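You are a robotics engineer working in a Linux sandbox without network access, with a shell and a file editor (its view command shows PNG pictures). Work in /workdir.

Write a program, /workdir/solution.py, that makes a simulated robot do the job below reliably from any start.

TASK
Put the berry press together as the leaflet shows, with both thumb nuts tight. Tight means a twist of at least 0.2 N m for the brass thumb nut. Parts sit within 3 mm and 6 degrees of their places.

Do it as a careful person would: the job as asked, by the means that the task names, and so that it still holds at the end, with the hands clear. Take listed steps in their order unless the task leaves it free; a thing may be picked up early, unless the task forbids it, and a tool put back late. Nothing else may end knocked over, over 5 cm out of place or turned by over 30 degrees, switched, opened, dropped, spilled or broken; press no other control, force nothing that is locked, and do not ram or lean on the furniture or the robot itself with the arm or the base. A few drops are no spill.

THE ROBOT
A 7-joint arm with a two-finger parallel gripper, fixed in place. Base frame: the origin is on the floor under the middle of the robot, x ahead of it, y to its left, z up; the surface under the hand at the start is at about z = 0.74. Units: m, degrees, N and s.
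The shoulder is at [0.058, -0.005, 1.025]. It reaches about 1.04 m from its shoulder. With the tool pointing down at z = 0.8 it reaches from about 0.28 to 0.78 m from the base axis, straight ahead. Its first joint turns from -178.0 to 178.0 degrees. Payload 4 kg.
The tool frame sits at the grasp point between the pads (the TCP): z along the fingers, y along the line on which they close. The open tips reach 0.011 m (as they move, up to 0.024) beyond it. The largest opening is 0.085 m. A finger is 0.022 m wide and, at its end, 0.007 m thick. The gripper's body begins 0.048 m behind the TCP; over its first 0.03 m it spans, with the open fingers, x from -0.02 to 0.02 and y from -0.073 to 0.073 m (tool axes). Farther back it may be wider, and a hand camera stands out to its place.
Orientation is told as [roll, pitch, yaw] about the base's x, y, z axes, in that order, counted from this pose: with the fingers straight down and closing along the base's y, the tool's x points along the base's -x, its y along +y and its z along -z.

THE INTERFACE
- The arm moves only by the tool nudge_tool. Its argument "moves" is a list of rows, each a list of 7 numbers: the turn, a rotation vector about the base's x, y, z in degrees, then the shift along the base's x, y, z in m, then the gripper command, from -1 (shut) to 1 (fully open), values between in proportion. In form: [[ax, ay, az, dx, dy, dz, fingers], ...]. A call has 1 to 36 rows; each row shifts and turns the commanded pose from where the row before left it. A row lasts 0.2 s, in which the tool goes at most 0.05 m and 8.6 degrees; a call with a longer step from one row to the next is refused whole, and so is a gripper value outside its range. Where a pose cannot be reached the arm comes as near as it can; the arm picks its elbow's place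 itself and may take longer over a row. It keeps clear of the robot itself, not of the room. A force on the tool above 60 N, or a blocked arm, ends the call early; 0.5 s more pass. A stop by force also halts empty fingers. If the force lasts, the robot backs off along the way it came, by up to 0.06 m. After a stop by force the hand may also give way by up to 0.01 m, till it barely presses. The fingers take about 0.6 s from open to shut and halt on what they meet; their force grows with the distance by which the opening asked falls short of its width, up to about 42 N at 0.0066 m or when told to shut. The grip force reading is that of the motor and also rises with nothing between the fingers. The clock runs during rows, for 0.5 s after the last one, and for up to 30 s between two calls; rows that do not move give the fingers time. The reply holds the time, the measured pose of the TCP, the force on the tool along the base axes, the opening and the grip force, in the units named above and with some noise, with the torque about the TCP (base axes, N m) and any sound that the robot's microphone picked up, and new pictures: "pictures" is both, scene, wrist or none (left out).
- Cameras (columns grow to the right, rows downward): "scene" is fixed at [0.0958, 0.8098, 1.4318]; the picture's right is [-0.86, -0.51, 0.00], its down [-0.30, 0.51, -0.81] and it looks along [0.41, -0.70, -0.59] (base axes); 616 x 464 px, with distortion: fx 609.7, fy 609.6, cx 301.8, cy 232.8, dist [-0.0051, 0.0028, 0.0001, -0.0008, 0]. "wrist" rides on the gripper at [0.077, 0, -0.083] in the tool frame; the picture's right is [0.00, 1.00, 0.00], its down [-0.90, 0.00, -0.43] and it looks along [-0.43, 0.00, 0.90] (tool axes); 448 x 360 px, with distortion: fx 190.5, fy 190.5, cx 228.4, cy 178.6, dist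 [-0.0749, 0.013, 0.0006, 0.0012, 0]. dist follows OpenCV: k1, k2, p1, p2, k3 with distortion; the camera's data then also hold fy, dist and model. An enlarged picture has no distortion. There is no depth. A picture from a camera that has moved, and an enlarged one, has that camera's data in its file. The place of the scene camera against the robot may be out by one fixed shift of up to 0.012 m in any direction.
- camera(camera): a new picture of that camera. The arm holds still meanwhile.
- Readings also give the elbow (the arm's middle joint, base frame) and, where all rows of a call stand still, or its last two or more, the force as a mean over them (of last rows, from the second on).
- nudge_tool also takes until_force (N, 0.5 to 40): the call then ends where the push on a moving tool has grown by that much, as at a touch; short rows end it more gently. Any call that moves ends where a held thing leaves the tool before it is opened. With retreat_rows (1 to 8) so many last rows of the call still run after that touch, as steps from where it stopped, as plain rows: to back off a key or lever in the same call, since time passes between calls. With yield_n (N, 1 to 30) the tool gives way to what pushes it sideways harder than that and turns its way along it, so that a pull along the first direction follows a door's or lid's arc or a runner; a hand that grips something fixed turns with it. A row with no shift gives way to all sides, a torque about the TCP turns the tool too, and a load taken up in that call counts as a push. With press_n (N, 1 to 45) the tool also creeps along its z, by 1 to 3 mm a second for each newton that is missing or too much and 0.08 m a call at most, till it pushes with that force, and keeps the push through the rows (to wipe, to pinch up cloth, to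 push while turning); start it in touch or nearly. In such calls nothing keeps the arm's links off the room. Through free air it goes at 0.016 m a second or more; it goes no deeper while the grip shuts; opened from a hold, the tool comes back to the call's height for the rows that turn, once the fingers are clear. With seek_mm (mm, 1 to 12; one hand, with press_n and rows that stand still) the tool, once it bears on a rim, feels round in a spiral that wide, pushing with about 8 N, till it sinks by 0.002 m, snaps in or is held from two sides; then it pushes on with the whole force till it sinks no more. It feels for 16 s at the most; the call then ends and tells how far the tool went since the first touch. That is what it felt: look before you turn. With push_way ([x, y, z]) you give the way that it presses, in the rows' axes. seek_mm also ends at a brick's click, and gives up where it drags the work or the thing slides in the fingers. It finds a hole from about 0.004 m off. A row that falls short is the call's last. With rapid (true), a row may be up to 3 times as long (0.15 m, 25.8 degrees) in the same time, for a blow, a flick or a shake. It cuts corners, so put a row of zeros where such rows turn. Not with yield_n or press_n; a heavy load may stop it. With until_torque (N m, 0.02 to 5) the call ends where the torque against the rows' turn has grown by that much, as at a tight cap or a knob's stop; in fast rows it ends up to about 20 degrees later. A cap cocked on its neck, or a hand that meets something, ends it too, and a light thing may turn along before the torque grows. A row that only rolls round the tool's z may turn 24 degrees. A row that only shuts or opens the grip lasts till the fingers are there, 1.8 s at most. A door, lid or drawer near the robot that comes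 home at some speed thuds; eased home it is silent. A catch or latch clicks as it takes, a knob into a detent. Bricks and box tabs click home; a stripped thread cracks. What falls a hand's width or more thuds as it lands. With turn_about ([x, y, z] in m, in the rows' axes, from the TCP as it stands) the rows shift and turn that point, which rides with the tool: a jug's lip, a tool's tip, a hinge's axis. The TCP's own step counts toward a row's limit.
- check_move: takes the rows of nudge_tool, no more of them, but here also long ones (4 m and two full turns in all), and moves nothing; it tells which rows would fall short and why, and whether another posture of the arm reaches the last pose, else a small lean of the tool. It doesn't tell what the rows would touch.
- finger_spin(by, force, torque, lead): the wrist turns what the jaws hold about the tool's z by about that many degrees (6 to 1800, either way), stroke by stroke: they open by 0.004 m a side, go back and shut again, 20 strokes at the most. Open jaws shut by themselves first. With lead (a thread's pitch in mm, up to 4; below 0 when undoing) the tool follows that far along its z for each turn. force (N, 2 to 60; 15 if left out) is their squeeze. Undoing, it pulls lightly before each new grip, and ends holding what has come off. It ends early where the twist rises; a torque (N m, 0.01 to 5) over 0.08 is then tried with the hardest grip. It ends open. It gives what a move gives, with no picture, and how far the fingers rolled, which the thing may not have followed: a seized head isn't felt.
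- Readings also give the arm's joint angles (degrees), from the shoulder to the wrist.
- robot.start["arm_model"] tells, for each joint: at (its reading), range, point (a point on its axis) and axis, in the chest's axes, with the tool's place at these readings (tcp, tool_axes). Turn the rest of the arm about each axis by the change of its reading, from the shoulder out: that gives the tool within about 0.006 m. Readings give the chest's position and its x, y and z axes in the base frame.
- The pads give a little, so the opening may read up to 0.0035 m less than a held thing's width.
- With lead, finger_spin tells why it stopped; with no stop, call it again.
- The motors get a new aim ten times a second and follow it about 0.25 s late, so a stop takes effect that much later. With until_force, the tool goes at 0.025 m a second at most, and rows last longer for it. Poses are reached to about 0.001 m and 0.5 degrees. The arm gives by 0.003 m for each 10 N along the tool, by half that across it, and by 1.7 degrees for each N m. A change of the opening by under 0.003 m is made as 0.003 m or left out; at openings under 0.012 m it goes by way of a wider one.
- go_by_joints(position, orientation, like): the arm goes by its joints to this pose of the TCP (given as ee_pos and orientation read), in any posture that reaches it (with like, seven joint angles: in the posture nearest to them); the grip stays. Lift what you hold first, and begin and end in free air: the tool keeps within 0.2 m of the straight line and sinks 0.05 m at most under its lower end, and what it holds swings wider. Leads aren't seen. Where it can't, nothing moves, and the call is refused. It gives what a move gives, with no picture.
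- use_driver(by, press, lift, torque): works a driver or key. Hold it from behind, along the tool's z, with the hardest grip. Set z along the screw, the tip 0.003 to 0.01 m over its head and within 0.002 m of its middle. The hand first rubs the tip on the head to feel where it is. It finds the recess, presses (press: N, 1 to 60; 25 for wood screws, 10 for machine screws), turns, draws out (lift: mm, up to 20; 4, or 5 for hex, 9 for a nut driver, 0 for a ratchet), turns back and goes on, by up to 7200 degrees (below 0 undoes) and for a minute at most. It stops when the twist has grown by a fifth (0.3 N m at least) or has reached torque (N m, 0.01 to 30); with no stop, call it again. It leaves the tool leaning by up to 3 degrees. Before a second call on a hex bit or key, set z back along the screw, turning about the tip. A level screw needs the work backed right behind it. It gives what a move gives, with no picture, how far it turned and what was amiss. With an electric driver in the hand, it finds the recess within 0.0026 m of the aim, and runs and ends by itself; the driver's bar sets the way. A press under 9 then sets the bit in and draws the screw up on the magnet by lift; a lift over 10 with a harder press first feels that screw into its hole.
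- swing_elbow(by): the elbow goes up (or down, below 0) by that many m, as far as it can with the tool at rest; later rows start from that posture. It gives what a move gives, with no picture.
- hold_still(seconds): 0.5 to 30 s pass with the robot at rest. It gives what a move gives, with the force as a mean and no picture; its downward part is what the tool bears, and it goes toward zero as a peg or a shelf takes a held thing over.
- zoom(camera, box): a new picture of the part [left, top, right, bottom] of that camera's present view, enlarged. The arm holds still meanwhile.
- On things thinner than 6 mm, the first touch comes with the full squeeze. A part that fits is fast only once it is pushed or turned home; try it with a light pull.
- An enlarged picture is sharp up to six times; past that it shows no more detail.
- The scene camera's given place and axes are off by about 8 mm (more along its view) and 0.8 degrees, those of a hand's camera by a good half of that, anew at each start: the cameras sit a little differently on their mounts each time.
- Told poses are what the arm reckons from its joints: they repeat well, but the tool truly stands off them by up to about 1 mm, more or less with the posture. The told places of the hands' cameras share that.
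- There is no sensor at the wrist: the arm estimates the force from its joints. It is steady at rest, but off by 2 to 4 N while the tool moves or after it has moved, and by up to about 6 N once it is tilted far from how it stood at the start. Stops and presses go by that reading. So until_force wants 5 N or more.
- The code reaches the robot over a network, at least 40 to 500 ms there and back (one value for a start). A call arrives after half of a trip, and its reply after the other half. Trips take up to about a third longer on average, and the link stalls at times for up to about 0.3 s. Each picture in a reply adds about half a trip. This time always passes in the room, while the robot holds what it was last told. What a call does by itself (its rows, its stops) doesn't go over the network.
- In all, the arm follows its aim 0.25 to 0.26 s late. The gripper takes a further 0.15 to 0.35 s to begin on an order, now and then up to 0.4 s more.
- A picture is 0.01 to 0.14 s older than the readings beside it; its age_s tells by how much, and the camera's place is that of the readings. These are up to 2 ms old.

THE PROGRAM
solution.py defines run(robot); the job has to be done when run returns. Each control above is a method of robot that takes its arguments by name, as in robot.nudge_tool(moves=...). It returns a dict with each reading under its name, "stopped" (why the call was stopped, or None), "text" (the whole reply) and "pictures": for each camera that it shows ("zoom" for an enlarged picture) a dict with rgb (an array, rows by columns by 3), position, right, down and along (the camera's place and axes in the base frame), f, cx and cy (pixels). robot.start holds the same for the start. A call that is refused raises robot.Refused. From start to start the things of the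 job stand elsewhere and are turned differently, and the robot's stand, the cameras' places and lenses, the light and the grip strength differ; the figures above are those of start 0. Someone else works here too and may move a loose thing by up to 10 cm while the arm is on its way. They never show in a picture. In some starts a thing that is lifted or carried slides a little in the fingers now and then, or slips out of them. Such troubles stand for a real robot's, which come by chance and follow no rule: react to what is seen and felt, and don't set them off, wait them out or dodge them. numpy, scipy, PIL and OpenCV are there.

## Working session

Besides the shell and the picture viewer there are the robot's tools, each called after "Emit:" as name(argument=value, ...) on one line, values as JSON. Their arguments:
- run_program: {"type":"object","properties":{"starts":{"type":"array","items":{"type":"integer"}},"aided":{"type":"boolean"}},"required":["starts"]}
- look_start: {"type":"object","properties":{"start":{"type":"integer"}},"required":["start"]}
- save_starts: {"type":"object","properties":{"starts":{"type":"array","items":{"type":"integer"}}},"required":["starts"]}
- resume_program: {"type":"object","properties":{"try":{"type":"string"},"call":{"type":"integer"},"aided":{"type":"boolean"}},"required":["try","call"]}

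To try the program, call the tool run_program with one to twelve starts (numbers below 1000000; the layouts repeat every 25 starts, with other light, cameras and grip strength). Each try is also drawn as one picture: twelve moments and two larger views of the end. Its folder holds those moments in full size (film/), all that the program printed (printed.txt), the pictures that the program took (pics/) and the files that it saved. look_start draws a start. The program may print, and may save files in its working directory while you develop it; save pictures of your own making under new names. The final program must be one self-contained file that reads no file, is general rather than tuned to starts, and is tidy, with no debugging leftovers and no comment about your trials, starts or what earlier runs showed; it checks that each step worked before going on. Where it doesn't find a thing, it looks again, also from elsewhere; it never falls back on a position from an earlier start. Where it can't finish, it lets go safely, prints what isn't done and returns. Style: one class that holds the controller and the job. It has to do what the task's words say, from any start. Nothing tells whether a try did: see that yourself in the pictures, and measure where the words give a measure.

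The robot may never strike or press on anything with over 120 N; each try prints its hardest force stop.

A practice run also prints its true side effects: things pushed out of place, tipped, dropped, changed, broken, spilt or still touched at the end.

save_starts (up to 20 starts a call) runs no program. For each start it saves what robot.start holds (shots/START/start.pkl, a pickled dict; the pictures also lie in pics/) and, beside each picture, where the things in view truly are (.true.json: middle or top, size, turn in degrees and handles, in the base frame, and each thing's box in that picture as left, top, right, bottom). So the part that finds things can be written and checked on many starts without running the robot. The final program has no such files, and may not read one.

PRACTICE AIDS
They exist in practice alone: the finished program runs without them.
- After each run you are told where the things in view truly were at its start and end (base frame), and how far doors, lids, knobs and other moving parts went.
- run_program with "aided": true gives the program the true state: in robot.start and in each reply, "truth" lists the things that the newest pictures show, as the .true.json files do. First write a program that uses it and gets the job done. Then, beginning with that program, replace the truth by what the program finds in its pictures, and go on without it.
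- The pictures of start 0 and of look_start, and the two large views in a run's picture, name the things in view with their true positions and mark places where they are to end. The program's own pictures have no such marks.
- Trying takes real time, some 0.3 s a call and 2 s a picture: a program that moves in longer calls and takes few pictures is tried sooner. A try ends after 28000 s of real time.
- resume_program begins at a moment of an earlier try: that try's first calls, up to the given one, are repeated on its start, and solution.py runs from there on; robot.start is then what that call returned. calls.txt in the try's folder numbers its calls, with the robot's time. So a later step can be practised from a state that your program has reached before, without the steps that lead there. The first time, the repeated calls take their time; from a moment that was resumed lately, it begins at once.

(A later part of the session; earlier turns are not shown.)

```bash
cd /workdir; cat src/e_arm.py src/f_survey.py src/g_plan.py
```

```text
class BerryPress:
    """Drives the arm and puts the press together. A step that goes wrong raises RuntimeError."""

    def __init__(self, robot):
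        self.robot = robot
        model = robot.start["arm_model"]
        points = np.array(model["point"])
        self.shoulder = np.array(robot.start["chest position"]) + [*points[0, :2], points[1, 2]]
        self.links = np.linalg.norm(np.diff([points[1], points[3], points[5], model["tcp"]], axis=0), axis=1)
        self.note(robot.start)
        self.aim = self.tool
        self.opening = FULL_OPENING
        self.wrist_camera = make_view(robot.start["pictures"]["wrist"])
        scene = make_view(robot.start["pictures"]["scene"])
        self.azimuth = heading(unproject(scene, scene.centre, TABLE_HEIGHT) - self.shoulder)
        self.lens_error = None
        self.table = TABLE_HEIGHT
        self.table_top = None
        self.press = None
        self.things = []
        self.load = None
        self.seats = [Record(kind=kind, frame=frame, filled=False) for kind in PARTS for frame in kind.seats]

    # ------------------------------------------------------------ the arm

    def note(self, reply):
        self.reply = reply
        self.tool = pose(reply["ee_pos"], Rotation.from_euler(
            "xyz", reply["orientation"], degrees=True).as_matrix() @ TOOL_DOWN)
        self.width = reply["grip_width"]
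        return reply

    def wrist(self, tool):
        """The wrist's centre as seen from the shoulder."""
        return tool[:3, 3] - self.links[2] * tool[:3, 2] - self.shoulder

    def overreach(self, tool):
        return np.linalg.norm(self.wrist(tool)) - (self.links[0] + self.links[1] - REACH_RESERVE)

    def posture(self, tool):
        """The joint angles for a tool pose with the elbow up."""
        wrist, (upper, fore, _) = self.wrist(tool), self.links
        span = np.linalg.norm(wrist)
        bend = np.arccos(np.clip((span ** 2 - upper ** 2 - fore ** 2) / (2 * upper * fore), -1, 1))
        slope = np.arccos(wrist[2] / span) - np.arctan2(fore * np.sin(bend), upper + fore * np.cos(bend))
        swing = np.arctan2(wrist[1], wrist[0])
        axes = (rot([0, 0, swing]) @ rot([0, slope + bend, 0])).T @ tool[:3, :3]
        return np.degrees([swing, slope, 0, bend, -np.arctan2(axes[1, 2], axes[0, 2]),
                           np.arccos(np.clip(axes[2, 2], -1, 1)), np.arctan2(axes[2, 1], axes[2, 0])])

    def reachable(self, tool):
        if self.overreach(tool) > 1e-6:
            return False
        joints = self.posture(tool)
        return joints[3] < 138 and abs(joints[4]) < 100 and 12 < joints[5] < 112 and abs(joints[6]) < 162

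    def drawn_in(self, tool):
        """The pose, brought towards the robot as far as it lies out of reach."""
        wrist = self.wrist(tool)
        limit = self.links[0] + self.links[1] - REACH_RESERVE
        excess = np.hypot(*wrist[:2]) - np.sqrt(max(limit ** 2 - wrist[2] ** 2, 0))
        return shift(*(-max(excess, 0) * unit(wrist[:2]))) @ tool

    def polar(self, tool):
        """A pose as azimuth, radius, height, the hand's twist and its lean to the left and inwards."""
        offset = tool[:3, 3] - self.shoulder
        axes = turn(z=-heading(offset))[:3, :3] @ tool[:3, :3]
        tilt = unit(np.cross(-UP, axes[:, 2])) * (180 - lean(tool))
        last_joint = self.posture(tool)[6]
        twist = last_joint + wrap(heading(turn(*-tilt)[:3, :3] @ axes[:, 0]) - last_joint)
        return np.array([heading(offset), np.hypot(*offset[:2]), tool[2, 3], twist, *tilt[:2]])

    def from_polar(self, azimuth, radius, height, twist=0.0, leftward=0.0, inward=0.0):
        """The pose for these; with no twist the camera is on the far side of the hand."""
        return (shift(*self.shoulder[:2], height) @ turn(z=azimuth) @ shift(radius)
                @ turn(leftward, inward) @ turn(z=180 + twist) @ pose(axes=TOOL_DOWN))

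    def move(self, *goals, speed=0.2, still=0, **options):
        """Straight lines through the goals. Returns whether an until_ option or the arm's reach ended it early."""
        fingers = 2 * self.opening / FULL_OPENING - 1
        rows = []
        for goal in goals:
            distance, angle = apart(self.aim, goal)
            count = int(max(1, np.ceil(distance / (0.2 * speed)), np.ceil(angle / 8.4)))
            step = np.r_[np.degrees(rotvec(goal[:3, :3] @ self.aim[:3, :3].T)), goal[:3, 3] - self.aim[:3, 3]]
            rows += [[*(step / count).tolist(), fingers]] * count
            self.aim = goal
        rows += [[0.0] * 6 + [fingers]] * still
        for first in range(0, len(rows), 36):
            reply = self.note(self.robot.nudge_tool(moves=rows[first:first + 36], **options))
            ended = bool(reply["stopped"]) or "out of reach" in reply["text"]
            if ended:
                self.aim = self.tool
            if self.load and self.width < self.load.width / 2:
                name, self.load = self.load.kind.name, None
                raise RuntimeError(f"the {name} slipped out of the fingers")
            if reply["stopped"] and not options:
                raise RuntimeError(f"the arm was stopped: {reply['stopped']}")
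            if ended:
                return True
        return False

    def correct(self, *goals, **options):
        """Moves by what the measured pose lacks, which takes out the arm's steady error."""
        self.aim = self.tool
        return self.move(*goals, **options)

    def jump(self, goal):
        """Goes by the joints, ending with the elbow up."""
        angles = Rotation.from_matrix(goal[:3, :3] @ TOOL_DOWN).as_euler("xyz", degrees=True)
        self.note(self.robot.go_by_joints(position=goal[:3, 3].tolist(), orientation=angles.tolist(),
                                          like=self.posture(goal).tolist()))
        self.aim = self.tool if self.reply["stopped"] else goal

    def grip(self, opening):
        self.opening = float(np.clip(opening, 0, FULL_OPENING))
        self.move(still=1)

    def fly(self, goal):
        """Goes to the goal, with the wrist less bent on the way if the arm falls short."""
        for most_bend in (110, 103, 96):
            self.move(*self.route(goal, most_bend), speed=0.16 if self.load else 0.24, still=1)
            if apart(self.tool, goal)[0] < 0.01:
                return
        raise RuntimeError("the arm does not get where it should")

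    def route(self, goal, most_bend):
        """A way round the base: for a load as low as is safe, for an empty hand over everything."""
        points = self.obstacles()
        start, end = self.polar(self.aim), self.polar(goal)
        distance = apart(self.aim, goal)[0]
        stride, margin = (0.027, 0.015) if self.load else (0.042, 0.022)
        floor = min(start[2], end[2]) if self.load or distance < 0.05 else self.table + 0.22
        bodies = [(hand(self.width), np.eye(4)), (hand(self.opening), np.eye(4))]
        if self.load:
            bodies[1] = (self.load.body, self.load.frame)

        def at(way, height):
            for part in np.arange(1, 0, -0.06):
                tool = self.drawn_in(self.from_polar(*way[:2], height, way[3], *part * way[4:]))
                if self.posture(tool)[5] < most_bend:
                    break
            return tool

        def free(tool):
            return all(lowest(body, tool @ frame) > self.table + 0.012
                       and clearance(body, tool @ frame, points) > margin for body, frame in bodies)

        turning = max(abs(end[0] - start[0] + end[3] - start[3]), np.hypot(*(end - start)[4:]))
        ways = np.linspace(start, end, int(max(distance / stride, turning / 7.5)) + 2)
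        heights = np.array([next((height for height in np.arange(floor, floor + 0.4, 0.012) if free(at(way, height))),
                                 self.table + 0.42) for way in ways])
        heights[[0, -1]] = np.maximum(heights[[0, -1]], [start[2], end[2]])
        heights = np.minimum(np.maximum.accumulate(heights), np.maximum.accumulate(heights[::-1])[::-1])
        path = []
        for k in range(len(ways) - 1):
            height = heights[k:k + 2].max()
            if not path or abs(path[-1][2, 3] - height) > MM:
                corner = at(ways[k], height)
                path += [corner] * (1 + (abs((path or [self.aim])[-1][2, 3] - height) > 0.02))
            path.append(at(ways[k + 1], height))
        return [*path, path[-1], goal]

    # ------------------------------------------------------------ the camera

    def corrected(self, frame):
        return frame if self.lens_error is None else nudged(frame, self.lens_error)

    def look(self, points=None):
        """A picture of the wrist camera, enlarged to the points if there are any."""
        if points is None:
            picture = self.robot.camera(camera="wrist")["pictures"]["wrist"]
        else:
            size = np.array(self.wrist_camera.rgb.shape[1::-1])
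            pixels = np.clip(project(self.wrist_camera, points, self.corrected(self.tool @ LENS)), 0, size)
            half = size / 2 * np.clip(((np.ptp(pixels, axis=0) + 20) / size).max(), 1 / 5, 1)
            middle = np.clip((pixels.min(0) + pixels.max(0)) / 2, half, size - half)
            box = np.round(np.r_[middle - half, middle + half]).astype(int).tolist()
            picture = self.robot.zoom(camera="wrist", box=box)["pictures"]["zoom"]
        view = make_view(picture)
        view.tool, view.opening, view.frame = self.tool, round(self.width / MM), self.corrected(view.told)
        return view

    def overview(self, azimuths):
        """Pictures from an outer and an inner arc high over the table."""
        views = []
        for radius, height, inward, order in ((0.69, 0.40, -8, 1), (0.41, 0.36, -30, -1)):
            for azimuth in azimuths[::order]:
                goal = self.from_polar(azimuth, radius, self.table + height, inward=inward) @ shift(*-LENS[:3, 3])
                if views:
                    self.move(goal, speed=0.24, still=1)
                else:
                    if self.press:
                        self.fly(goal)
                    if not self.press or abs(self.reply["joint angles"][2]) > 25:
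                        self.jump(goal)
                views.append(read_colours(self.look()))
        return views

    def calibrate_camera(self, views):
        """Learns how the wrist camera sits on its mount from pictures of the pan from many sides."""
        centre = self.press.frame[:3, 3]
        azimuth = heading(centre - self.shoulder)
        self.move(self.from_polar(azimuth, 0.45, self.table + 0.31, -100))
        close = []
        for twist, leftward, inward, offset in (
                (-140, 0, 0, (20, 50, 210)), (-60, 25, -5, (90, -40, 230)), (0, 0, -25, (-10, 0, 230)),
                (60, -25, -5, (90, 50, 230)), (140, 0, 0, (50, -50, 210))):
            axes = self.from_polar(azimuth, 0, 0, twist, leftward, inward)[:3, :3]
            self.move(self.drawn_in(pose(centre + 0.038 * UP - axes @ offset * MM, axes)), still=1)
            close.append(self.look(centre + circle(72, 8, 38)))
        found = calibrate(close + views, self.press.body, self.press.frame)
        if found.count < 8 or np.abs(found.wobble).max() > 1.5 * MM:
            raise RuntimeError("the pictures of the pan do not agree")
        self.lens_error, self.press.frame, self.table = found.lens_error, found.frame, found.frame[2, 3]
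        for view in views:
            view.frame = self.corrected(view.told)

    # ------------------------------------------------------------ where things are

    def survey(self, offset):
        """Finds everything anew, looking again from other places while something is missing."""
        self.opening = FULL_OPENING
        views = []
        for azimuths in (np.arange(-42, 43, 21), np.arange(-72, 73, 24), np.arange(-60, 61, 24)):
            views += self.overview(self.azimuth + offset + azimuths)
            centre = self.from_polar(self.azimuth, 0.55, self.table)[:3, 3]
            if not self.find_press(views, centre):
                continue
            if self.lens_error is None:
                self.calibrate_camera(views)
            if self.find_things([read_colours(view) for view in views], np.r_[centre[:2], self.table]):
                break
        if self.lens_error is None:
            raise RuntimeError("the pan was not found")
        if self.table_top is None:
            corners = np.concatenate([apply(thing.frame, thing.body.corners) for thing in self.things])
            self.table_top = cv2.convexHull(corners[:, :2].astype(np.float32))

    def find_press(self, views, centre):
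        """Finds the pan with whatever has been fitted to it."""
        before = self.press or make_thing(PAN, shift(*centre))
        frames = candidates(views, PAN, PAN.stances, centre)[:3] + [before.frame]
        frames = [frame if frame[:3, 0] @ before.frame[:3, 0] > 0 else frame @ turn(z=180) for frame in frames]
        best = max((polish(views, Record(kind=PAN, body=before.body, frame=frame), []) for frame in frames),
                   key=lambda found: found.score)
        if best.score < 0.3:
            return False
        self.things = [best] + [thing for thing in self.things if thing is not self.press]
        self.press = best
        return True

    def find_things(self, views, centre):
        """Finds all that is not yet fitted. Returns whether nothing is missing."""
        def missing(kind):
            return sum(other is kind for other in wanted) - sum(thing.kind is kind for thing in self.things)

        account_for(views, make_thing(PAN, self.press.frame))
        for seat in self.seats:
            if seat.filled:
                account_for(views, make_thing(seat.kind, self.press.frame @ seat.frame))
        self.things = [self.press]
        wanted = [LEAFLET, STAND] + [seat.kind for seat in self.seats if not seat.filled]
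        for awkward in (False, False, True):
            if awkward and missing(wanted[2]):
                self.things += self.search_seats(wanted[2])[:missing(wanted[2])]
            for kind in (LEAFLET, STAND, PLUNGER, CROSSBAR, HOOP, STAVE, NUT):
                if missing(kind) and (kind.sites or not awkward):
                    self.things += find(views, kind, missing(kind), self.things, centre, awkward)
        return len(self.things) == len(wanted) + 1

    def view_press(self):
        """Close pictures of the press from two sides."""
        azimuth, radius = self.polar(self.press.frame @ pose(axes=TOOL_DOWN))[:2]
        views = []
        for twist in (-60, 60):
            self.fly(self.drawn_in(self.from_polar(azimuth, radius, self.table + 0.3, twist) @ shift(-0.03)))
            views.append(self.look(apply(self.press.frame, self.press.body.corners)))
        return views

    def search_seats(self, kind):
        """Things of a kind that sit in or on their seats without having been counted as fitted."""
        views = self.view_press()
        found = []
        for seat in self.seats:
            if seat.kind is kind and not seat.filled:
                frames = [self.press.frame @ seat.frame @ shift(z=part * kind.mouth) for part in (0, 0.5, 1)]
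                found.append(max((refit(views, make_thing(kind, frame), self.things, 1.0, scale)
                                  for frame in frames for scale in (0.5, 1.5)), key=lambda seen: seen.score))
        return [seen for seen in sorted(found, key=lambda seen: -seen.score)
                if seen.score > 0.48 and not overlaps(seen, self.things[1:])]

    def check_table(self, apart_from):
        """Makes sure that the things in view are still where they were seen."""
        view = self.look()
        for thing in self.things:
            if thing is not apart_from:
                seen = refit([view], thing, self.things, scale=0.6)
                if seen.shown > 45 and seen.score < 0.22:
                    raise RuntimeError(f"the {thing.kind.name} is no longer where it was")

    def sight_press(self, view, others):
        """Updates the press's place from a picture."""
        steady, pushed = (fit([view], self.press.body, levelled(self.press.frame, self.table),
                              spread(1.5, 1.5, 0.6, 0.05, 0.05, 0.7) * [scale, scale, 1, 1, 1, scale], others)
                          for scale in (1, 3))
        found = pushed if pushed.score > steady.score + 0.03 else steady
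        if found.score < 0.39:
            raise RuntimeError("the pan is no longer where it was")
        self.press.frame = levelled(found.frame, found.frame[2, 3])

    def sight_load(self, view):
        """Updates how the load sits between the pads from a picture."""
        load = self.load
        guesses = [(load.frame, spread(2, 0.4, 1.5, 0.6, 2.5, 0.6)), (load.frame, spread(6, 0.4, 4.5, 0.6, 7.5, 0.6))]
        guesses += [(frame, spread(2, 1, 3, 2.5, 2.5, 1)) for frame in load.unsquared]
        steady, *others = (fit([view], load.body, view.tool @ frame, doubt, self.things, view.tool @ shift(z=0.012))
                           for frame, doubt in guesses)
        found = max([steady] + [other for other in others if other.score > steady.score + 0.01],
                    key=lambda result: result.score)
        if found.score < 0.4:
            raise RuntimeError(f"the {load.kind.name} cannot be made out in the fingers")
        load.frame, load.unsquared = inverse(view.tool) @ found.frame, []

    def obstacles(self, apart_from=None):
        return np.concatenate([np.zeros((0, 3))] + [surface(thing.body, thing.frame)
                                                    for thing in self.things if thing is not apart_from])

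    # ------------------------------------------------------------ choosing grips and places

    def twist_cost(self, tools):
        return (wrap(heading(tools[..., :3, 0]) - heading(tools[..., :3, 3] - self.shoulder)) / 130) ** 2

    def standoff(self, body, hold):
        """The step back along the tool that takes the fingers well off a held thing."""
        local = surface(body, inverse(hold))
        return shift(z=min(local[abs(local[:, 0]) < 0.03, 2].min() - 0.045, -0.05))

    def hand_fits(self, opening, tools, points, margin):
        return all(lowest(hand(opening), tool) > self.table + min(margin, 2 * MM)
                   and clearance(hand(opening), tool, points, 0.01) > margin for tool in tools)

    def can_take(self, thing, grip, gap, points):
        tool = thing.frame @ grip.take
        if (not self.reachable(tool) or lowest(hand(grip.width), tool) < self.table + 2 * MM
                or clearance(hand(grip.width + 3 * MM), grip.hold, surface(thing.body, np.eye(4)), MM) < 0):
            return False
        back = self.standoff(thing.body, grip.hold)
        way = [tool @ shift(z=part * back[2, 3]) for part in (0, 0.3, 0.6, 1)]
        return self.reachable(way[-1]) and self.hand_fits(grip.width + 2 * gap, way, points, 0.65 * gap)

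    def can_leave(self, kind, hold, width, goal, points, seating, margin=2 * MM):
        """Whether a thing held so can be lowered to the goal and let go there."""
        tool = goal @ hold
        mouth, clear = (kind.mouth, kind.clear) if seating else (0.0, 0.03)
        back = self.standoff(kind.body, hold)
        if not all(map(self.reachable, (tool, shift(z=mouth + 0.006) @ tool, self.drawn_in(shift(z=clear) @ tool),
                                        self.drawn_in(tool @ back)))):
            return False
        way_out = [tool @ shift(z=part * back[2, 3]) for part in (0, 0.3, 0.6, 1)]
        way_in = [shift(z=height) @ tool for height in np.linspace(0, clear, 7)[1:]]
        bent = [self.drawn_in(step) @ inverse(hold) for step in way_in if self.overreach(step) > 0]
        return (self.hand_fits(width + 2 * RELEASE_GAP, way_out, points, margin)
                and self.hand_fits(width, map(self.drawn_in, way_in), points, margin)
                and all(clearance(kind.body, frame, points) > 0.75 * margin for frame in bent))

    def best_goal(self, kind, hold, width, goals, points, seating, margin=2 * MM):
        """The first of the goals, which come in order of liking, that suits a thing held so."""
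        goals = np.array(goals)
        tools = goals @ hold
        for k in np.argsort(self.twist_cost(tools) + (0 if seating else np.linspace(0, 2, len(goals)))):
            if (180 - lean(tools[k]) < 62 and lowest(hand(width), tools[k]) > self.table + margin
                    and self.can_leave(kind, hold, width, goals[k], points, seating, margin)):
                return goals[k]
        return None

    def plan(self, things, goals, seating):
        """The easiest way to take one of the things to one of the goals, or None."""
        kind = things[0].kind
        grips = grips_of(kind)
        at_goal = np.degrees(np.arccos(np.clip(-np.array(goals)[:, 2, :3] @ grips.holds[:, :3, 2].T, -1, 1))).min(0)
        suits = grips.firm & (at_goal < kind.steepest) if seating else at_goal < 61
        costs = grips.costs + np.where(suits, lean_cost(at_goal), np.inf)[:, None]
        options = []
        for rank, thing in enumerate(things):
            tools = thing.frame @ grips.takes
            total = costs + lean_cost(180 - lean(tools)) + self.twist_cost(tools) + 0.1 * rank
            usable = np.isfinite(total) & (lean(tools) > 118) & (abs(tools[..., 2, 1]) < 0.5)
            options += [(total[k, roll] + extra, rank, k, roll, gap) for k, roll in np.argwhere(usable)
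                        for gap, extra in ((0.009, 0), (0.005, 1.5))]
        points = [self.obstacles(thing) for thing in things]
        hopeless = set()
        for _, rank, k, roll, gap in sorted(options):
            grip = Record(take=grips.takes[k, roll], hold=grips.holds[k], width=grips.widths[k])
            if k not in hopeless and self.can_take(things[rank], grip, gap, points[rank]):
                goal = self.best_goal(kind, grip.hold, grip.width, goals, points[rank], seating)
                if goal is not None:
                    return Record(thing=things[rank], grip=grip, gap=gap, goal=goal)
                hopeless.add(k)
        return None

    def free_places(self, thing, upright):
        """Frames to set a thing down in on free table near it; lying, so that a leaning hand can stand it up."""
        kind, points = thing.kind, self.obstacles(thing)
        points = cKDTree(points[points[:, 2] < self.table + 0.12, :2])
        stances = [stance for stance in kind.stances if lowest(kind.body, stance) < MM and (lean(stance) < 1) == upright]
        spots = np.array([self.from_polar(self.azimuth + azimuth, radius, self.table)[:3, 3]
                          for azimuth in range(-60, 61, 3) for radius in np.arange(0.36, 0.63, 0.03)])
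        room = points.query(spots[:, :2])[0] - max([girth(kind.body, stance) for stance in stances], default=0)
        inside = np.array([cv2.pointPolygonTest(self.table_top, spot[:2].tolist(), True) > 0.03 for spot in spots])
        usable = inside & (room > 0.025) & (np.linalg.norm(spots - self.press.frame[:3, 3], axis=1) > 0.2)
        cost = np.linalg.norm(spots - thing.frame[:3, 3], axis=1) + 8 * np.maximum(0.06 - room, 0)
        frames = [shift(*spot) @ turn(z=yaw) @ stance for spot in spots[usable][np.argsort(cost[usable])[:40:4]]
                  for stance in stances for yaw in range(0, 360, 30)]
        return [frame for frame in frames if upright or all(
            self.reachable(shift(*frame[:3, 3]) @ turn(z=heading(-frame[:3, 2])) @ turn(y=-pitch) @ turn(z=180)
                           @ pose(axes=TOOL_DOWN)) for pitch in (35, 55))]
```

```bash
cd /workdir; cat src/h_job.py; cat build.sh
```

```text
    # ------------------------------------------------------------ handling

    def take(self, plan):
        """Grips the thing of a plan. Returns False if a close look calls for a new plan."""
        thing, grip = plan.thing, plan.grip
        back = self.standoff(thing.body, grip.hold)
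        self.opening = grip.width + 2 * plan.gap
        self.fly(thing.frame @ grip.take @ back)
        self.check_table(thing)
        view = self.look(apply(thing.frame, thing.body.corners))
        others = [other for other in self.things if other is not thing]
        askew = float(abs(wrap(lean(thing.frame), 90)) > 3 or lowest(thing.body, thing.frame) > self.table + 3 * MM)
        seen = max((refit([view], alike, others, 0.3 * askew) for alike in lookalikes(thing)),
                   key=lambda found: found.score)
        if seen.score < 0.45:
            seen = polish([view], thing, others, askew)
        if seen.score < 0.4:
            raise RuntimeError(f"the {thing.kind.name} is no longer where it was")
        distance, angle = apart(thing.frame @ grip.take, seen.frame @ grip.take)
        thing.frame = seen.frame
        if distance > 0.005 or angle > 10:
            return False
        goal = thing.frame @ grip.take
        self.correct(goal @ shift(z=0.65 * back[2, 3]), goal, speed=0.1, until_force=14)
        if apart(self.tool, goal)[0] > 0.004:
            raise RuntimeError(f"the fingers met something on the way to the {thing.kind.name}")
        x, _, z = apply(inverse(self.tool), goal[:3, 3])
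        self.grip(0)
        if abs(self.width - grip.width) > 0.004:
            self.grip(grip.width + 2 * plan.gap)
            raise RuntimeError(f"the fingers did not close squarely on the {thing.kind.name}")
        self.things = others
        frames = [shift(x, 0, z) @ inverse(between(grip.hold, grip.take, part)) for part in (0, 0.5, 1)]
        self.load = Record(kind=thing.kind, body=thing.body, width=self.width, frame=frames[0],
                           unsquared=frames[1:] if apart(grip.hold, grip.take)[1] > 1 else [])
        return True

    def holding_at(self, frame, height=0.0):
        """The tool pose that holds the load so high over this frame."""
        return self.drawn_in(shift(z=height) @ frame @ inverse(self.load.frame))

    def let_go(self):
        """Opens and backs off. Returns the thing where it was left."""
        load, self.load = self.load, None
        thing = make_thing(load.kind, self.tool @ load.frame)
        self.grip(max(self.opening, load.width + 2 * RELEASE_GAP))
        self.move(self.drawn_in(self.aim @ self.standoff(load.body, inverse(load.frame))), speed=0.08, still=1)
        self.things.append(thing)
        return thing

    def set_down(self, goal):
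        """Stands the load on the table."""
        self.fly(self.holding_at(goal, 0.02))
        self.sight_load(self.look(apply(self.tool @ self.load.frame, self.load.body.corners)))
        self.correct(self.holding_at(goal, 0.008), speed=0.06)
        self.correct(self.holding_at(goal, -1.5 * MM), speed=0.012, until_force=10)
        thing = self.let_go()
        thing.frame = goal
        seen = refit([self.look(apply(goal, thing.body.corners))], thing, self.things)
        if seen.score < 0.4:
            raise RuntimeError(f"the {thing.kind.name} did not stay where it was set down")
        thing.frame = seen.frame

    def rearrange(self, things):
        """Sets one of the things down where it is easy to take, upright if that can be done in one go."""
        for upright in (True, False):
            for thing in things:
                places = self.free_places(thing, upright)
                plan = places and self.plan([thing], places, False)
                if plan:
                    if self.take(plan):
                        self.set_down(plan.goal)
                    return
        raise RuntimeError(f"no way was found to take the {things[0].kind.name}")

    def put_aside(self):
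        """Gets the load out of the hand, on a free place if it can."""
        load = self.load
        thing = make_thing(load.kind, self.tool @ load.frame)
        for upright in (True, False):
            places = self.free_places(thing, upright)
            goal = self.best_goal(load.kind, inverse(load.frame), load.width, places, self.obstacles(),
                                  False, -2 * MM) if places else None
            if goal is not None:
                self.fly(self.holding_at(goal, 0.02))
                break
        drop = lowest(load.body, self.tool @ load.frame) - self.table + 0.003
        self.correct(shift(z=-drop) @ self.tool, speed=0.02, until_force=10)
        self.let_go()

    # ------------------------------------------------------------ fitting the parts

    def sight_seat(self, seat):
        """Measures the load and the press in one picture."""
        held = make_thing(self.load.kind, self.tool @ self.load.frame)
        goal = self.press.frame @ seat
        view = self.look(np.concatenate([apply(held.frame, held.body.corners), apply(goal, held.body.corners),
                                         goal[:3, 3] + circle(50, 8, 0)]))
        self.sight_load(view)
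        held.frame = self.tool @ self.load.frame
        self.sight_press(view, [held] + [thing for thing in self.things if thing is not self.press])

    def insert(self, seat):
        """Lowers the load into a seat, given in the pan's frame, until it bears there."""
        kind = self.load.kind

        def over(height):
            return self.holding_at(self.press.frame @ seat, height)

        def short():
            return apply(inverse(self.press.frame @ seat) @ self.tool @ self.load.frame, kind.body.middle)[2] \
                - kind.body.middle[2]

        self.fly(over(kind.clear))
        self.sight_seat(seat)
        if not self.can_leave(kind, inverse(self.load.frame), self.load.width, self.press.frame @ seat,
                              self.obstacles(), True, -MM) or 180 - lean(over(0)) > 1.35 * kind.steepest:
            raise RuntimeError(f"the {kind.name} has shifted in the fingers")
        self.correct(*[over(height) for height in np.linspace(kind.clear - 0.004, kind.mouth + 0.011, 4)],
                     speed=0.1, still=1, **({"until_force": 15} if kind is STAVE else {}))
        for _ in range(3):
            self.sight_seat(seat)
            for height in (0.007, 0.004):
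                self.correct(over(kind.mouth + height), speed=0.02)
            self.correct(over(kind.mouth - 0.004), speed=0.012, until_force=kind.push)
            if short() < kind.mouth - 0.002 and kind is not NUT:
                self.move(over(0.004), speed=0.025, until_force=kind.push)
                self.move(over(-0.003), speed=0.012, until_force=kind.push)
            if short() < (kind.mouth + 0.002 if kind is NUT else 0.006):
                return
            self.correct(over(kind.mouth + 0.011), speed=0.05, still=1)
        raise RuntimeError(f"the {kind.name} does not go home")

    def spin(self, by, torque):
        """Turns the nut between the fingers, which end open. Returns whether it bore the torque."""
        self.note(self.robot.finger_spin(by=by, force=15, torque=torque, lead=NUT_LEAD))
        self.aim, self.opening = self.tool, self.width
        return "torque asked" in (self.reply["stopped"] or "")

    def tighten(self, nut):
        """Screws a nut that sits on its stud down until it is tight."""
        def around(height):
            azimuth, radius, foot = self.polar(nut.frame @ pose(axes=TOOL_DOWN))[:3]
            return self.drawn_in(self.from_polar(azimuth, radius, foot + tip_length(0.027) + 0.003 + height))

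        self.opening = 0.042
        self.fly(around(0.045))
        self.sight_seated(nut)
        self.correct(around(0.017), around(0), speed=0.1, until_force=14)
        if apart(self.tool, around(0))[0] > 0.004:
            raise RuntimeError("the fingers met something on the way to the nut")
        if not any(self.spin(720, TIGHT) for _ in range(5)):
            raise RuntimeError("the nut did not come tight")
        self.spin(120, 2 * TIGHT)
        self.move(*[self.drawn_in(shift(z=height) @ self.aim) for height in (0.017, 0.05)], speed=0.08, still=1)

    def sight_seated(self, thing):
        """Measures the press and a thing that was left on it in one picture."""
        view = self.look(np.r_[apply(thing.frame, thing.body.corners), thing.frame[:3, 3] + circle(50, 8, 0)])
        self.sight_press(view, [other for other in self.things if other is not self.press])
        seen = max((refit([view], thing, self.things, 1.0, scale) for scale in (0.4, 1)), key=lambda seen: seen.score)
        if seen.score < 0.42:
            raise RuntimeError(f"the {thing.kind.name} cannot be made out on the press")
        thing.frame = seen.frame

    def sits_in(self, seat, thing, height=0.0):
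        """Whether the thing is in the seat, or no more than this height straight above it."""
        x, y, z = apply(inverse(self.press.frame @ seat.frame) @ thing.frame, thing.body.middle) - thing.body.middle
        return np.hypot(x, y) < 0.003 and -0.003 < z < height + 0.0035 and lean(thing.frame) < 5 + height / 0.003

    def finish(self, seat, thing):
        """Tightens a nut, then looks whether the thing is in its seat and if so counts it as part of the press."""
        if thing.kind is NUT:
            self.tighten(thing)
        thing.frame = self.press.frame @ seat.frame
        self.sight_seated(thing)
        if not self.sits_in(seat, thing):
            raise RuntimeError(f"the {thing.kind.name} does not sit in its place")
        seat.filled = True
        self.things = [other for other in self.things if other is not thing]
        parts = [moved(part, seat.frame) for part in thing.body.parts]
        if thing.kind is HOOP or thing.kind is PLUNGER:  # they have play, so their edges do not tell where the pan is
            parts = [Record(**{**vars(part), "edges": part.edges[:0]}) for part in parts]
        self.press.body = shape(self.press.body.parts + parts)

    def draw_pan_near(self):
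        """Slides the pan by its near rod if the far one is out of an upright hand's reach. Returns whether."""
        def excess(frame):
            return max(self.overreach(pose(apply(frame, [x, 0, 0.206]), TOOL_DOWN)) for x in (-ROD, ROD))

        frame = self.press.frame
        if excess(frame) < 0:
            return False
        side = 180 * (frame[:3, 0] @ (frame[:3, 3] - self.shoulder) > 0)
        options = []
        for angle in (0, -20, 20, -40, 40):
            way = (frame @ turn(z=side + angle))[:3, 0]
            far = next((far for far in np.arange(0.006, 0.1, 0.002) if excess(shift(*way * far) @ frame) < -0.004), None)
            if far:
                blocking = [thing for thing in self.things if thing is not self.press and any(
                    clearance(self.press.body, shift(*way * part * far) @ frame, surface(thing.body, thing.frame)) < 0.008
                    for part in (0.5, 1))]
                if all(thing.kind.sites for thing in blocking):
                    options.append((far + 0.03 * len(blocking) + abs(angle) / 2000, way * (far + 0.007), blocking))
        if not options:
            raise RuntimeError("there is no room to draw the pan nearer")
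        _, pull, blocking = min(options, key=lambda option: option[0])
        if blocking:
            self.rearrange(blocking)
            return True
        rod = min((turn(z=side) @ shift(ROD, 0, 0.14) @ turn(z=across) @ pose(axes=TOOL_DOWN) for across in (-90, 90)),
                  key=lambda hold: self.twist_cost(frame @ hold))
        self.opening = 0.032
        self.fly(self.drawn_in(shift(z=0.075) @ frame @ rod))
        self.check_table(self.press)
        self.sight_press(self.look(), [])
        goal = self.press.frame @ rod
        if self.correct(shift(z=0.06) @ goal, goal, speed=0.1, until_force=14):
            raise RuntimeError("the fingers met something on the way to the rod")
        self.grip(0)
        if abs(self.width - 0.014) < 0.003:
            self.move(shift(*pull) @ self.aim, speed=0.03, still=1)
            self.move(self.tool, speed=0.03)
            self.press.frame = shift(*(self.tool - goal)[:2, 3]) @ self.press.frame
        self.grip(0.032)
        self.move(self.drawn_in(shift(z=0.075) @ self.aim), speed=0.1, still=1)
        self.press.frame = levelled(polish(self.view_press(), self.press, self.things).frame, self.table)
        return True

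    def next_seat(self):
        """The leaflet's order; of the pockets those by the rods come first, then the far ones."""
        def rank(seat):
            by_rod = abs(seat.frame[1, 3]) < MM
            distance = np.linalg.norm((self.press.frame @ seat.frame)[:3, 3] - self.shoulder)
            return [kind is seat.kind for kind in PARTS].index(True), not by_rod, -distance

        return min((seat for seat in self.seats if not seat.filled), key=rank)

    def step(self):
        """Does the next thing that brings the press nearer to being whole."""
        if self.draw_pan_near():
            return
        seat = self.next_seat()
        kind, place = seat.kind, self.press.frame @ seat.frame
        things = sorted((thing for thing in self.things if thing.kind is kind),
                        key=lambda thing: apart(thing.frame, place)[0])
        if not things:
            raise RuntimeError(f"no {kind.name} was found")
        for other, thing in itertools.product(self.seats, things):
            if other.kind is kind and not other.filled and self.sits_in(other, thing, 0.012 * (kind is NUT)):
                self.view_press()
                self.finish(other, thing)
                return
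        plan = self.plan(things, [place @ turn(z=angle) for angle in range(0, 360, kind.period)], True)
        if plan is None:
            self.rearrange(things)
            return
        turned = inverse(self.press.frame) @ plan.goal
        if self.take(plan):
            self.insert(turned)
            if kind is NUT:
                self.spin(240, TIGHT)
            self.finish(seat, self.let_go())

    def clear_off(self):
        """Empties the hand and raises it over everything."""
        if self.load:
            self.put_aside()
        if self.width < 0.002 or self.opening == 0:
            self.grip(self.width + 2 * RELEASE_GAP)
        back = self.drawn_in(self.tool @ shift(z=-0.04))
        self.correct(back, self.drawn_in(shift(z=max(self.table + 0.25 - back[2, 3], 0)) @ back), speed=0.1)

    def assemble(self):
        """Works through the seats; after a setback it clears off and looks at everything again."""
        known, setbacks = False, []
        for _ in range(MOST_STEPS):
            filled = sum(seat.filled for seat in self.seats)
            if filled == len(self.seats) or setbacks.count(filled) >= MOST_SETBACKS:
                break
            try:
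                if not known:
                    if setbacks:
                        self.clear_off()
                    self.survey((0, 7, -7)[len(setbacks) % 3])
                    known = True
                self.step()
            except (RuntimeError, self.robot.Refused) as trouble:
                print(f"Setback: {trouble}.")
                known = False
                setbacks.append(filled)
        try:
            self.clear_off()
        except (RuntimeError, self.robot.Refused) as trouble:
            print(f"The hand could not clear off: {trouble}.")
        left = [seat.kind.name for seat in self.seats if not seat.filled]
        print(f"Not fitted: {', '.join(left)}." if left else "The press is together and both nuts are tight.")


def run(robot):
    BerryPress(robot).assemble()
#!/bin/bash
# build.sh [dev]
cd /workdir
python - "$@" <<'PY'
import glob,sys
out=''
for f in sorted(glob.glob('src/*.py')):
    s=open(f).read()
    out+= s if (not out or s.startswith('\n')) else '\n\n'+s
if len(sys.argv)>1: out+='\n\n'+open(sys.argv[1]+'.py').read()
open('solution.py','w').write(out)
PY
```

```bash
cd /workdir; sed -i "s/^SKIP = .*/SKIP = ()/" dev.py; ./build.sh dev; python -c "import ast;ast.parse(open('solution.py').read())"
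```

```text
(no output)
```

Emit:
run_program(starts=[3,18,4,7])

```text
start 3: the program ran to its end; ended at 891 s after 280 calls; force stops 0; side effects: none; picture: runs/020_start3/film.png
truly, at the start (base frame, m): press pan middle [0.679, -0.126, 0.824], turned -4.0 degrees; oak stave middle [0.474, 0.257, 0.79], turned -169.0 degrees; oak stave middle [0.645, 0.264, 0.79], turned -101.0 degrees; oak stave middle [0.471, 0.212, 0.79], turned -144.0 degrees; oak stave middle [0.426, -0.042, 0.79], turned 111.0 degrees; oak stave middle [0.482, 0.129, 0.79], turned -86.0 degrees; oak stave middle [0.504, -0.067, 0.79], turned -13.0 degrees; oak stave middle [0.459, -0.148, 0.79], turned -54.0 degrees; oak stave middle [0.445, 0.086, 0.79], turned 178.0 degrees; steel hoop middle [0.422, -0.319, 0.748], turned -160.0 degrees; wooden plunger middle [0.695, 0.08, 0.791], turned 62.0 degrees; crossbar middle [0.732, -0.413, 0.769], turned -64.0 degrees; brass thumb nut middle [0.525, -0.466, 0.747], turned -45.0 degrees; brass thumb nut middle [0.534, -0.534, 0.747], turned -92.0 degrees
truly, at the end (base frame, m): press pan middle [0.645, -0.124, 0.824], turned -4.0 degrees; oak stave middle [0.611, -0.074, 0.804], turned -139.0 degrees; oak stave middle [0.65, -0.061, 0.804], turned 176.0 degrees; oak stave middle [0.606, -0.149, 0.804], turned -49.0 degrees; oak stave middle [0.699, -0.118, 0.804], turned 86.0 degrees; oak stave middle [0.642, -0.167, 0.804], turned 176.0 degrees; oak stave middle [0.593, -0.11, 0.804], turned -94.0 degrees; oak stave middle [0.68, -0.155, 0.804], turned 41.0 degrees; oak stave middle [0.686, -0.08, 0.804], turned 131.0 degrees; steel hoop middle [0.646, -0.114, 0.844], turned 176.0 degrees; wooden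 plunger middle [0.646, -0.114, 0.829], turned 56.0 degrees; crossbar middle [0.647, -0.114, 0.915], turned -4.0 degrees; brass thumb nut middle [0.738, -0.121, 0.907], turned -18.0 degrees; brass thumb nut middle [0.554, -0.107, 0.907], turned -82.0 degrees; stave stand middle [0.55, 0.179, 0.752], turned -90.0 degrees; press leaflet middle [0.939, -0.03, 0.873], turned -90.0 degrees
[280] The press is together and both nuts are tight.
[280] sim 891s real 903s cpu 58s

start 18: the program ran to its end; ended at 1162 s after 382 calls; force stops 0; side effects: none; picture: runs/020_start18/film.png
truly, at the start (base frame, m): press pan middle [0.552, -0.37, 0.824], turned 127.0 degrees; oak stave middle [0.602, -0.098, 0.79], turned 133.0 degrees; oak stave middle [0.484, -0.197, 0.79], turned -88.0 degrees; oak stave middle [0.736, -0.007, 0.79], turned -47.0 degrees; oak stave middle [0.818, -0.11, 0.79], turned 136.0 degrees; oak stave middle [0.846, -0.313, 0.79], turned 54.0 degrees; oak stave middle [0.649, -0.019, 0.79], turned -166.0 degrees; oak stave middle [0.681, -0.06, 0.79], turned -149.0 degrees; oak stave middle [0.607, -0.169, 0.79], turned -121.0 degrees; steel hoop middle [0.262, -0.406, 0.748], turned 27.0 degrees; wooden plunger middle [0.731, -0.313, 0.791], turned -140.0 degrees; crossbar middle [0.369, -0.643, 0.769], turned 42.0 degrees; brass thumb nut middle [0.094, -0.468, 0.747], turned 175.0 degrees; brass thumb nut middle [0.519, -0.576, 0.747], turned -92.0 degrees; stave stand middle [0.695, -0.172, 0.752], turned -140.0 degrees
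truly, at the end (base frame, m): press pan middle [0.545, -0.358, 0.824], turned 129.0 degrees; oak stave middle [0.591, -0.369, 0.804], turned 84.0 degrees; oak stave middle [0.571, -0.405, 0.804], turned -141.0 degrees; oak stave middle [0.497, -0.397, 0.804], turned -51.0 degrees; oak stave middle [0.544, -0.311, 0.804], turned -6.0 degrees; oak stave middle [0.485, -0.358, 0.804], turned -96.0 degrees; oak stave middle [0.579, -0.33, 0.804], turned 129.0 degrees; oak stave middle [0.532, -0.416, 0.804], turned 174.0 degrees; oak stave middle [0.504, -0.323, 0.804], turned -141.0 degrees; steel hoop middle [0.538, -0.364, 0.844], turned 129.0 degrees; wooden plunger middle [0.537, -0.365, 0.829], turned -136.0 degrees; crossbar middle [0.538, -0.364, 0.915], turned 129.0 degrees; brass thumb nut middle [0.595, -0.435, 0.907], turned -146.0 degrees; brass thumb nut middle [0.48, -0.292, 0.907], turned -75.0 degrees; stave stand middle [0.695, -0.172, 0.752], turned -140.0 degrees; press leaflet middle [0.734, -0.579, 0.873], turned -132.0 degrees
[197] Setback: the fingers met something on the way to the hoop.
[222] Setback: the fingers met something on the way to the hoop.
[248] Setback: the fingers met something on the way to the hoop.
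[382] The press is together and both nuts are tight.
[382] sim 1162s real 1080s cpu 123s

start 4: the program ran to its end; ended at 717 s after 267 calls; force stops 0; side effects: none; picture: runs/020_start4/film.png
truly, at the start (base frame, m): press pan middle [0.595, -0.01, 0.824], turned -96.0 degrees; oak stave middle [0.44, 0.265, 0.79], turned 82.0 degrees; oak stave middle [0.439, 0.019, 0.79], turned 92.0 degrees; oak stave middle [0.44, 0.069, 0.79], turned 119.0 degrees; oak stave middle [0.482, 0.23, 0.79], turned -71.0 degrees; oak stave middle [0.511, 0.387, 0.79], turned -121.0 degrees; oak stave middle [0.619, 0.378, 0.79], turned -63.0 degrees; oak stave middle [0.477, 0.32, 0.79], turned 166.0 degrees; oak stave middle [0.756, -0.065, 0.79], turned 152.0 degrees; steel hoop middle [0.503, -0.283, 0.748], turned -18.0 degrees; wooden plunger middle [0.674, 0.225, 0.791], turned -92.0 degrees; crossbar middle [0.523, -0.511, 0.769], turned 30.0 degrees; brass thumb nut middle [0.439, -0.138, 0.747], turned -120.0 degrees; brass thumb nut middle [0.739, -0.125, 0.747], turned -137.0 degrees; stave stand middle [0.55, 0.229, 0.752], turned -90.0 degrees
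truly, at the end (base frame, m): press pan middle [0.595, -0.01, 0.824], turned -96.0 degrees; oak stave middle [0.657, -0.017, 0.804], turned 84.0 degrees; oak stave middle [0.563, -0.044, 0.804], turned -51.0 degrees; oak stave middle [0.571, 0.03, 0.804], turned -141.0 degrees; oak stave middle [0.61, 0.042, 0.804], turned -6.0 degrees; oak stave middle [0.638, -0.052, 0.804], turned -141.0 degrees; oak stave middle [0.552, -0.006, 0.804], turned -96.0 degrees; oak stave middle [0.646, 0.022, 0.804], turned 129.0 degrees; oak stave middle [0.599, -0.064, 0.804], turned -6.0 degrees; steel hoop middle [0.605, -0.011, 0.844], turned 84.0 degrees; wooden plunger middle [0.605, -0.01, 0.829], turned -131.0 degrees; crossbar middle [0.605, -0.011, 0.915], turned 84.0 degrees; brass thumb nut middle [0.439, -0.138, 0.747], turned -120.0 degrees; brass thumb nut middle [0.614, 0.081, 0.907], turned -146.0 degrees; stave stand middle [0.55, 0.229, 0.752], turned -90.0 degrees; press leaflet middle [0.92, 0.043, 0.873], turned -98.0 degrees
[246] Setback: the arm does not get where it should.
[250] Setback: the arm does not get where it should.
[254] Setback: the arm does not get where it should.
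[258] Setback: the arm does not get where it should.
[262] Setback: the arm does not get where it should.
[266] Setback: the arm does not get where it should.
[267] Not fitted: nut.
[267] sim 717s real 624s cpu 58s

start 7: the program ran to its end; ended at 729 s after 293 calls; force stops 0; side effects: none; picture: runs/020_start7/film.png
truly, at the start (base frame, m): press pan middle [0.61, 0.024, 0.824], turned -90.0 degrees; oak stave middle [0.63, 0.351, 0.79], turned 125.0 degrees; oak stave middle [0.471, 0.209, 0.79], turned -4.0 degrees; oak stave middle [0.49, -0.015, 0.79], turned -43.0 degrees; oak stave middle [0.443, -0.067, 0.79], turned -178.0 degrees; oak stave middle [0.608, 0.43, 0.79], turned -160.0 degrees; oak stave middle [0.444, 0.387, 0.79], turned -6.0 degrees; oak stave middle [0.553, 0.402, 0.79], turned -177.0 degrees; oak stave middle [0.758, 0.079, 0.79], turned -151.0 degrees; steel hoop middle [0.56, -0.184, 0.748], turned -93.0 degrees; wooden plunger middle [0.695, 0.215, 0.791], turned -119.0 degrees; crossbar middle [0.612, -0.345, 0.769], turned 161.0 degrees; brass thumb nut middle [0.44, -0.228, 0.747], turned 66.0 degrees; brass thumb nut middle [0.574, -0.432, 0.747], turned 65.0 degrees; stave stand middle [0.55, 0.279, 0.752], turned -90.0 degrees
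truly, at the end (base frame, m): press pan middle [0.611, 0.024, 0.824], turned -90.0 degrees; oak stave middle [0.567, 0.024, 0.804], turned -90.0 degrees; oak stave middle [0.657, 0.061, 0.804], turned -45.0 degrees; oak stave middle [0.62, 0.077, 0.804], turned 0.0 degrees; oak stave middle [0.673, 0.024, 0.804], turned -90.0 degrees; oak stave middle [0.583, 0.062, 0.804], turned -135.0 degrees; oak stave middle [0.583, -0.013, 0.804], turned -45.0 degrees; oak stave middle [0.657, -0.014, 0.804], turned -135.0 degrees; oak stave middle [0.62, -0.029, 0.804], turned 180.0 degrees; steel hoop middle [0.621, 0.024, 0.844], turned -90.0 degrees; wooden plunger middle [0.62, 0.025, 0.829], turned -140.0 degrees; crossbar middle [0.621, 0.024, 0.915], turned -90.0 degrees; brass thumb nut middle [0.62, 0.116, 0.907], turned 95.0 degrees; brass thumb nut middle [0.574, -0.432, 0.747], turned 65.0 degrees; press leaflet middle [0.917, -0.103, 0.873], turned -90.0 degrees; stave stand middle [0.55, 0.279, 0.752], turned -90.0 degrees
[172] Setback: the fingers met something on the way to the hoop.
[272] Setback: the arm does not get where it should.
[276] Setback: the arm does not get where it should.
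[280] Setback: the arm does not get where it should.
[284] Setback: the arm does not get where it should.
[288] Setback: the arm does not get where it should.
[292] Setback: the arm does not get where it should.
[293] Not fitted: nut.
[293] sim 729s real 675s cpu 79s
```

```bash
cd /workdir; tail -32 runs/020_start4/log.txt | cut -c1-260; echo; tail -32 runs/020_start7/log.txt | cut -c1-260
```

```text
[248 t=692 r=612]    SHORT ['out of reach, approached as far as the arm can: row 2 (row 2: joint 6, 7 at its end (1 is at the shoulder); short by 0.014 m and 7.0 degrees)']
[249 t=694 r=613]    SHORT ['out of reach, approached as far as the arm can: row 2 (row 2: joint 6, 7 at its end (1 is at the shoulder); short by 0.014 m and 7.0 degrees)']
[250 t=695 r=613]    SHORT ['out of reach, approached as far as the arm can: row 2 (row 2: joint 6, 7 at its end (1 is at the shoulder); short by 0.014 m and 7.0 degrees)']
[250 t=696 r=613] PRINT Setback: the arm does not get where it should.
[250 t=696 r=613] clear_off
[251 t=696 r=614]    SHORT ['out of reach, approached as far as the arm can: row 1 (row 1: joint 6, 7 at its end (1 is at the shoulder); short by 0.011 m and 0.0 degrees)']
[252 t=697 r=615]    SHORT ['out of reach, approached as far as the arm can: row 2 (row 2: joint 6, 7 at its end (1 is at the shoulder); short by 0.017 m and 7.0 degrees)']
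[253 t=699 r=615]    SHORT ['out of reach, approached as far as the arm can: row 2 (row 2: joint 6, 7 at its end (1 is at the shoulder); short by 0.017 m and 7.0 degrees)']
[254 t=700 r=616]    SHORT ['out of reach, approached as far as the arm can: row 2 (row 2: joint 6, 7 at its end (1 is at the shoulder); short by 0.017 m and 7.0 degrees)']
[254 t=701 r=616] PRINT Setback: the arm does not get where it should.
[254 t=701 r=616] clear_off
[255 t=701 r=616]    SHORT ['out of reach, approached as far as the arm can: row 2 (row 2: joint 6, 7 at its end (1 is at the shoulder); short by 0.014 m and 0.0 degrees)']
[256 t=702 r=617]    SHORT ['out of reach, approached as far as the arm can: row 2 (row 2: joint 6, 7 at its end (1 is at the shoulder); short by 0.015 m and 7.0 degrees)']
[257 t=704 r=618]    SHORT ['out of reach, approached as far as the arm can: row 2 (row 2: joint 6, 7 at its end (1 is at the shoulder); short by 0.015 m and 7.0 degrees)']
[258 t=705 r=618]    SHORT ['out of reach, approached as far as the arm can: row 2 (row 2: joint 6, 7 at its end (1 is at the shoulder); short by 0.015 m and 7.0 degrees)']
[258 t=706 r=618] PRINT Setback: the arm does not get where it should.
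[258 t=706 r=618] clear_off
[259 t=706 r=619]    SHORT ['out of reach, approached as far as the arm can: row 1 (row 1: joint 6, 7 at its end (1 is at the shoulder); short by 0.011 m and 0.0 degrees)']
[260 t=707 r=620]    SHORT ['out of reach, approached as far as the arm can: row 2 (row 2: joint 6, 7 at its end (1 is at the shoulder); short by 0.013 m and 7.0 degrees)']
[261 t=708 r=620]    SHORT ['out of reach, approached as far as the arm can: row 2 (row 2: joint 6, 7 at its end (1 is at the shoulder); short by 0.013 m and 7.0 degrees)']
[262 t=710 r=621]    SHORT ['out of reach, approached as far as the arm can: row 2 (row 2: joint 6, 7 at its end (1 is at the shoulder); short by 0.013 m and 7.0 degrees)']
[262 t=711 r=621] PRINT Setback: the arm does not get where it should.
[262 t=711 r=621] clear_off
[263 t=711 r=621]    SHORT ['out of reach, approached as far as the arm can: row 1 (row 1: joint 6, 7 at its end (1 is at the shoulder); short by 0.011 m and 0.0 degrees)']
[264 t=712 r=622]    SHORT ['out of reach, approached as far as the arm can: row 2 (row 2: joint 6, 7 at its end (1 is at the shoulder); short by 0.016 m and 7.0 degrees)']
[265 t=713 r=623]    SHORT ['out of reach, approached as far as the arm can: row 2 (row 2: joint 6, 7 at its end (1 is at the shoulder); short by 0.016 m and 7.0 degrees)']
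[266 t=714 r=623]    SHORT ['out of reach, approached as far as the arm can: row 2 (row 2: joint 6, 7 at its end (1 is at the shoulder); short by 0.016 m and 7.0 degrees)']
[266 t=716 r=623] PRINT Setback: the arm does not get where it should.
[266 t=716 r=623] clear_off
[267 t=716 r=624]    SHORT ['out of reach, approached as far as the arm can: row 2 (row 2: joint 6, 7 at its end (1 is at the shoulder); short by 0.015 m and 1.0 degrees)']
[267 t=717 r=624] PRINT Not fitted: nut.
[267 t=717 r=624] PRINT sim 717s real 624s cpu 58s

[274 t=706 r=664]    SHORT ['out of reach, approached as far as the arm can: row 2 (row 2: joint 6, 7 at its end (1 is at the shoulder); short by 0.015 m and 7.0 degrees)']
[275 t=708 r=665]    SHORT ['out of reach, approached as far as the arm can: row 2 (row 2: joint 6, 7 at its end (1 is at the shoulder); short by 0.015 m and 7.0 degrees)']
[276 t=709 r=665]    SHORT ['out of reach, approached as far as the arm can: row 2 (row 2: joint 6, 7 at its end (1 is at the shoulder); short by 0.015 m and 7.0 degrees)']
[276 t=710 r=665] PRINT Setback: the arm does not get where it should.
[276 t=710 r=665] clear_off
[277 t=710 r=666]    SHORT ['out of reach, approached as far as the arm can: row 1 (row 1: joint 6, 7 at its end (1 is at the shoulder); short by 0.011 m and 0.0 degrees)']
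[278 t=711 r=666]    SHORT ['out of reach, approached as far as the arm can: row 2 (row 2: joint 6, 7 at its end (1 is at the shoulder); short by 0.012 m and 7.0 degrees)']
[279 t=712 r=667]    SHORT ['out of reach, approached as far as the arm can: row 2 (row 2: joint 6, 7 at its end (1 is at the shoulder); short by 0.013 m and 7.0 degrees)']
[280 t=714 r=668]    SHORT ['out of reach, approached as far as the arm can: row 2 (row 2: joint 6, 7 at its end (1 is at the shoulder); short by 0.013 m and 7.0 degrees)']
[280 t=715 r=668] PRINT Setback: the arm does not get where it should.
[280 t=715 r=668] clear_off
[281 t=715 r=668]    SHORT ['out of reach, approached as far as the arm can: row 2 (row 2: joint 6, 7 at its end (1 is at the shoulder); short by 0.014 m and 0.0 degrees)']
[282 t=716 r=669]    SHORT ['out of reach, approached as far as the arm can: row 2 (row 2: joint 6, 7 at its end (1 is at the shoulder); short by 0.011 m and 7.0 degrees)']
[283 t=717 r=669]    SHORT ['out of reach, approached as far as the arm can: row 2 (row 2: joint 6, 7 at its end (1 is at the shoulder); short by 0.01 m and 7.0 degrees)']
[284 t=718 r=670]    SHORT ['out of reach, approached as far as the arm can: row 2 (row 2: joint 6, 7 at its end (1 is at the shoulder); short by 0.01 m and 7.0 degrees)']
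[284 t=719 r=670] PRINT Setback: the arm does not get where it should.
[284 t=719 r=670] clear_off
[285 t=719 r=670]    SHORT ['out of reach, approached as far as the arm can: row 2 (row 2: joint 6, 7 at its end (1 is at the shoulder); short by 0.014 m and 0.0 degrees)']
[286 t=720 r=671]    SHORT ['out of reach, approached as far as the arm can: row 2 (row 2: joint 6, 7 at its end (1 is at the shoulder); short by 0.014 m and 7.0 degrees)']
[287 t=722 r=672]    SHORT ['out of reach, approached as far as the arm can: row 2 (row 2: joint 6, 7 at its end (1 is at the shoulder); short by 0.013 m and 7.0 degrees)']
[288 t=723 r=672]    SHORT ['out of reach, approached as far as the arm can: row 2 (row 2: joint 6, 7 at its end (1 is at the shoulder); short by 0.013 m and 7.0 degrees)']
[288 t=724 r=672] PRINT Setback: the arm does not get where it should.
[288 t=724 r=672] clear_off
[289 t=724 r=672]    SHORT ['out of reach, approached as far as the arm can: row 1 (row 1: joint 6, 7 at its end (1 is at the shoulder); short by 0.011 m and 0.0 degrees)']
[290 t=725 r=673]    SHORT ['out of reach, approached as far as the arm can: row 2 (row 2: joint 6, 7 at its end (1 is at the shoulder); short by 0.012 m and 7.0 degrees)']
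[291 t=726 r=674]    SHORT ['out of reach, approached as far as the arm can: row 2 (row 2: joint 6, 7 at its end (1 is at the shoulder); short by 0.012 m and 7.0 degrees)']
[292 t=727 r=674]    SHORT ['out of reach, approached as far as the arm can: row 2 (row 2: joint 6, 7 at its end (1 is at the shoulder); short by 0.012 m and 7.0 degrees)']
[292 t=728 r=674] PRINT Setback: the arm does not get where it should.
[292 t=728 r=674] clear_off
[293 t=728 r=675]    SHORT ['out of reach, approached as far as the arm can: row 2 (row 2: joint 6, 7 at its end (1 is at the shoulder); short by 0.014 m and 0.0 degrees)']
[293 t=729 r=675] PRINT Not fitted: nut.
[293 t=729 r=675] PRINT sim 729s real 675s cpu 79s
```

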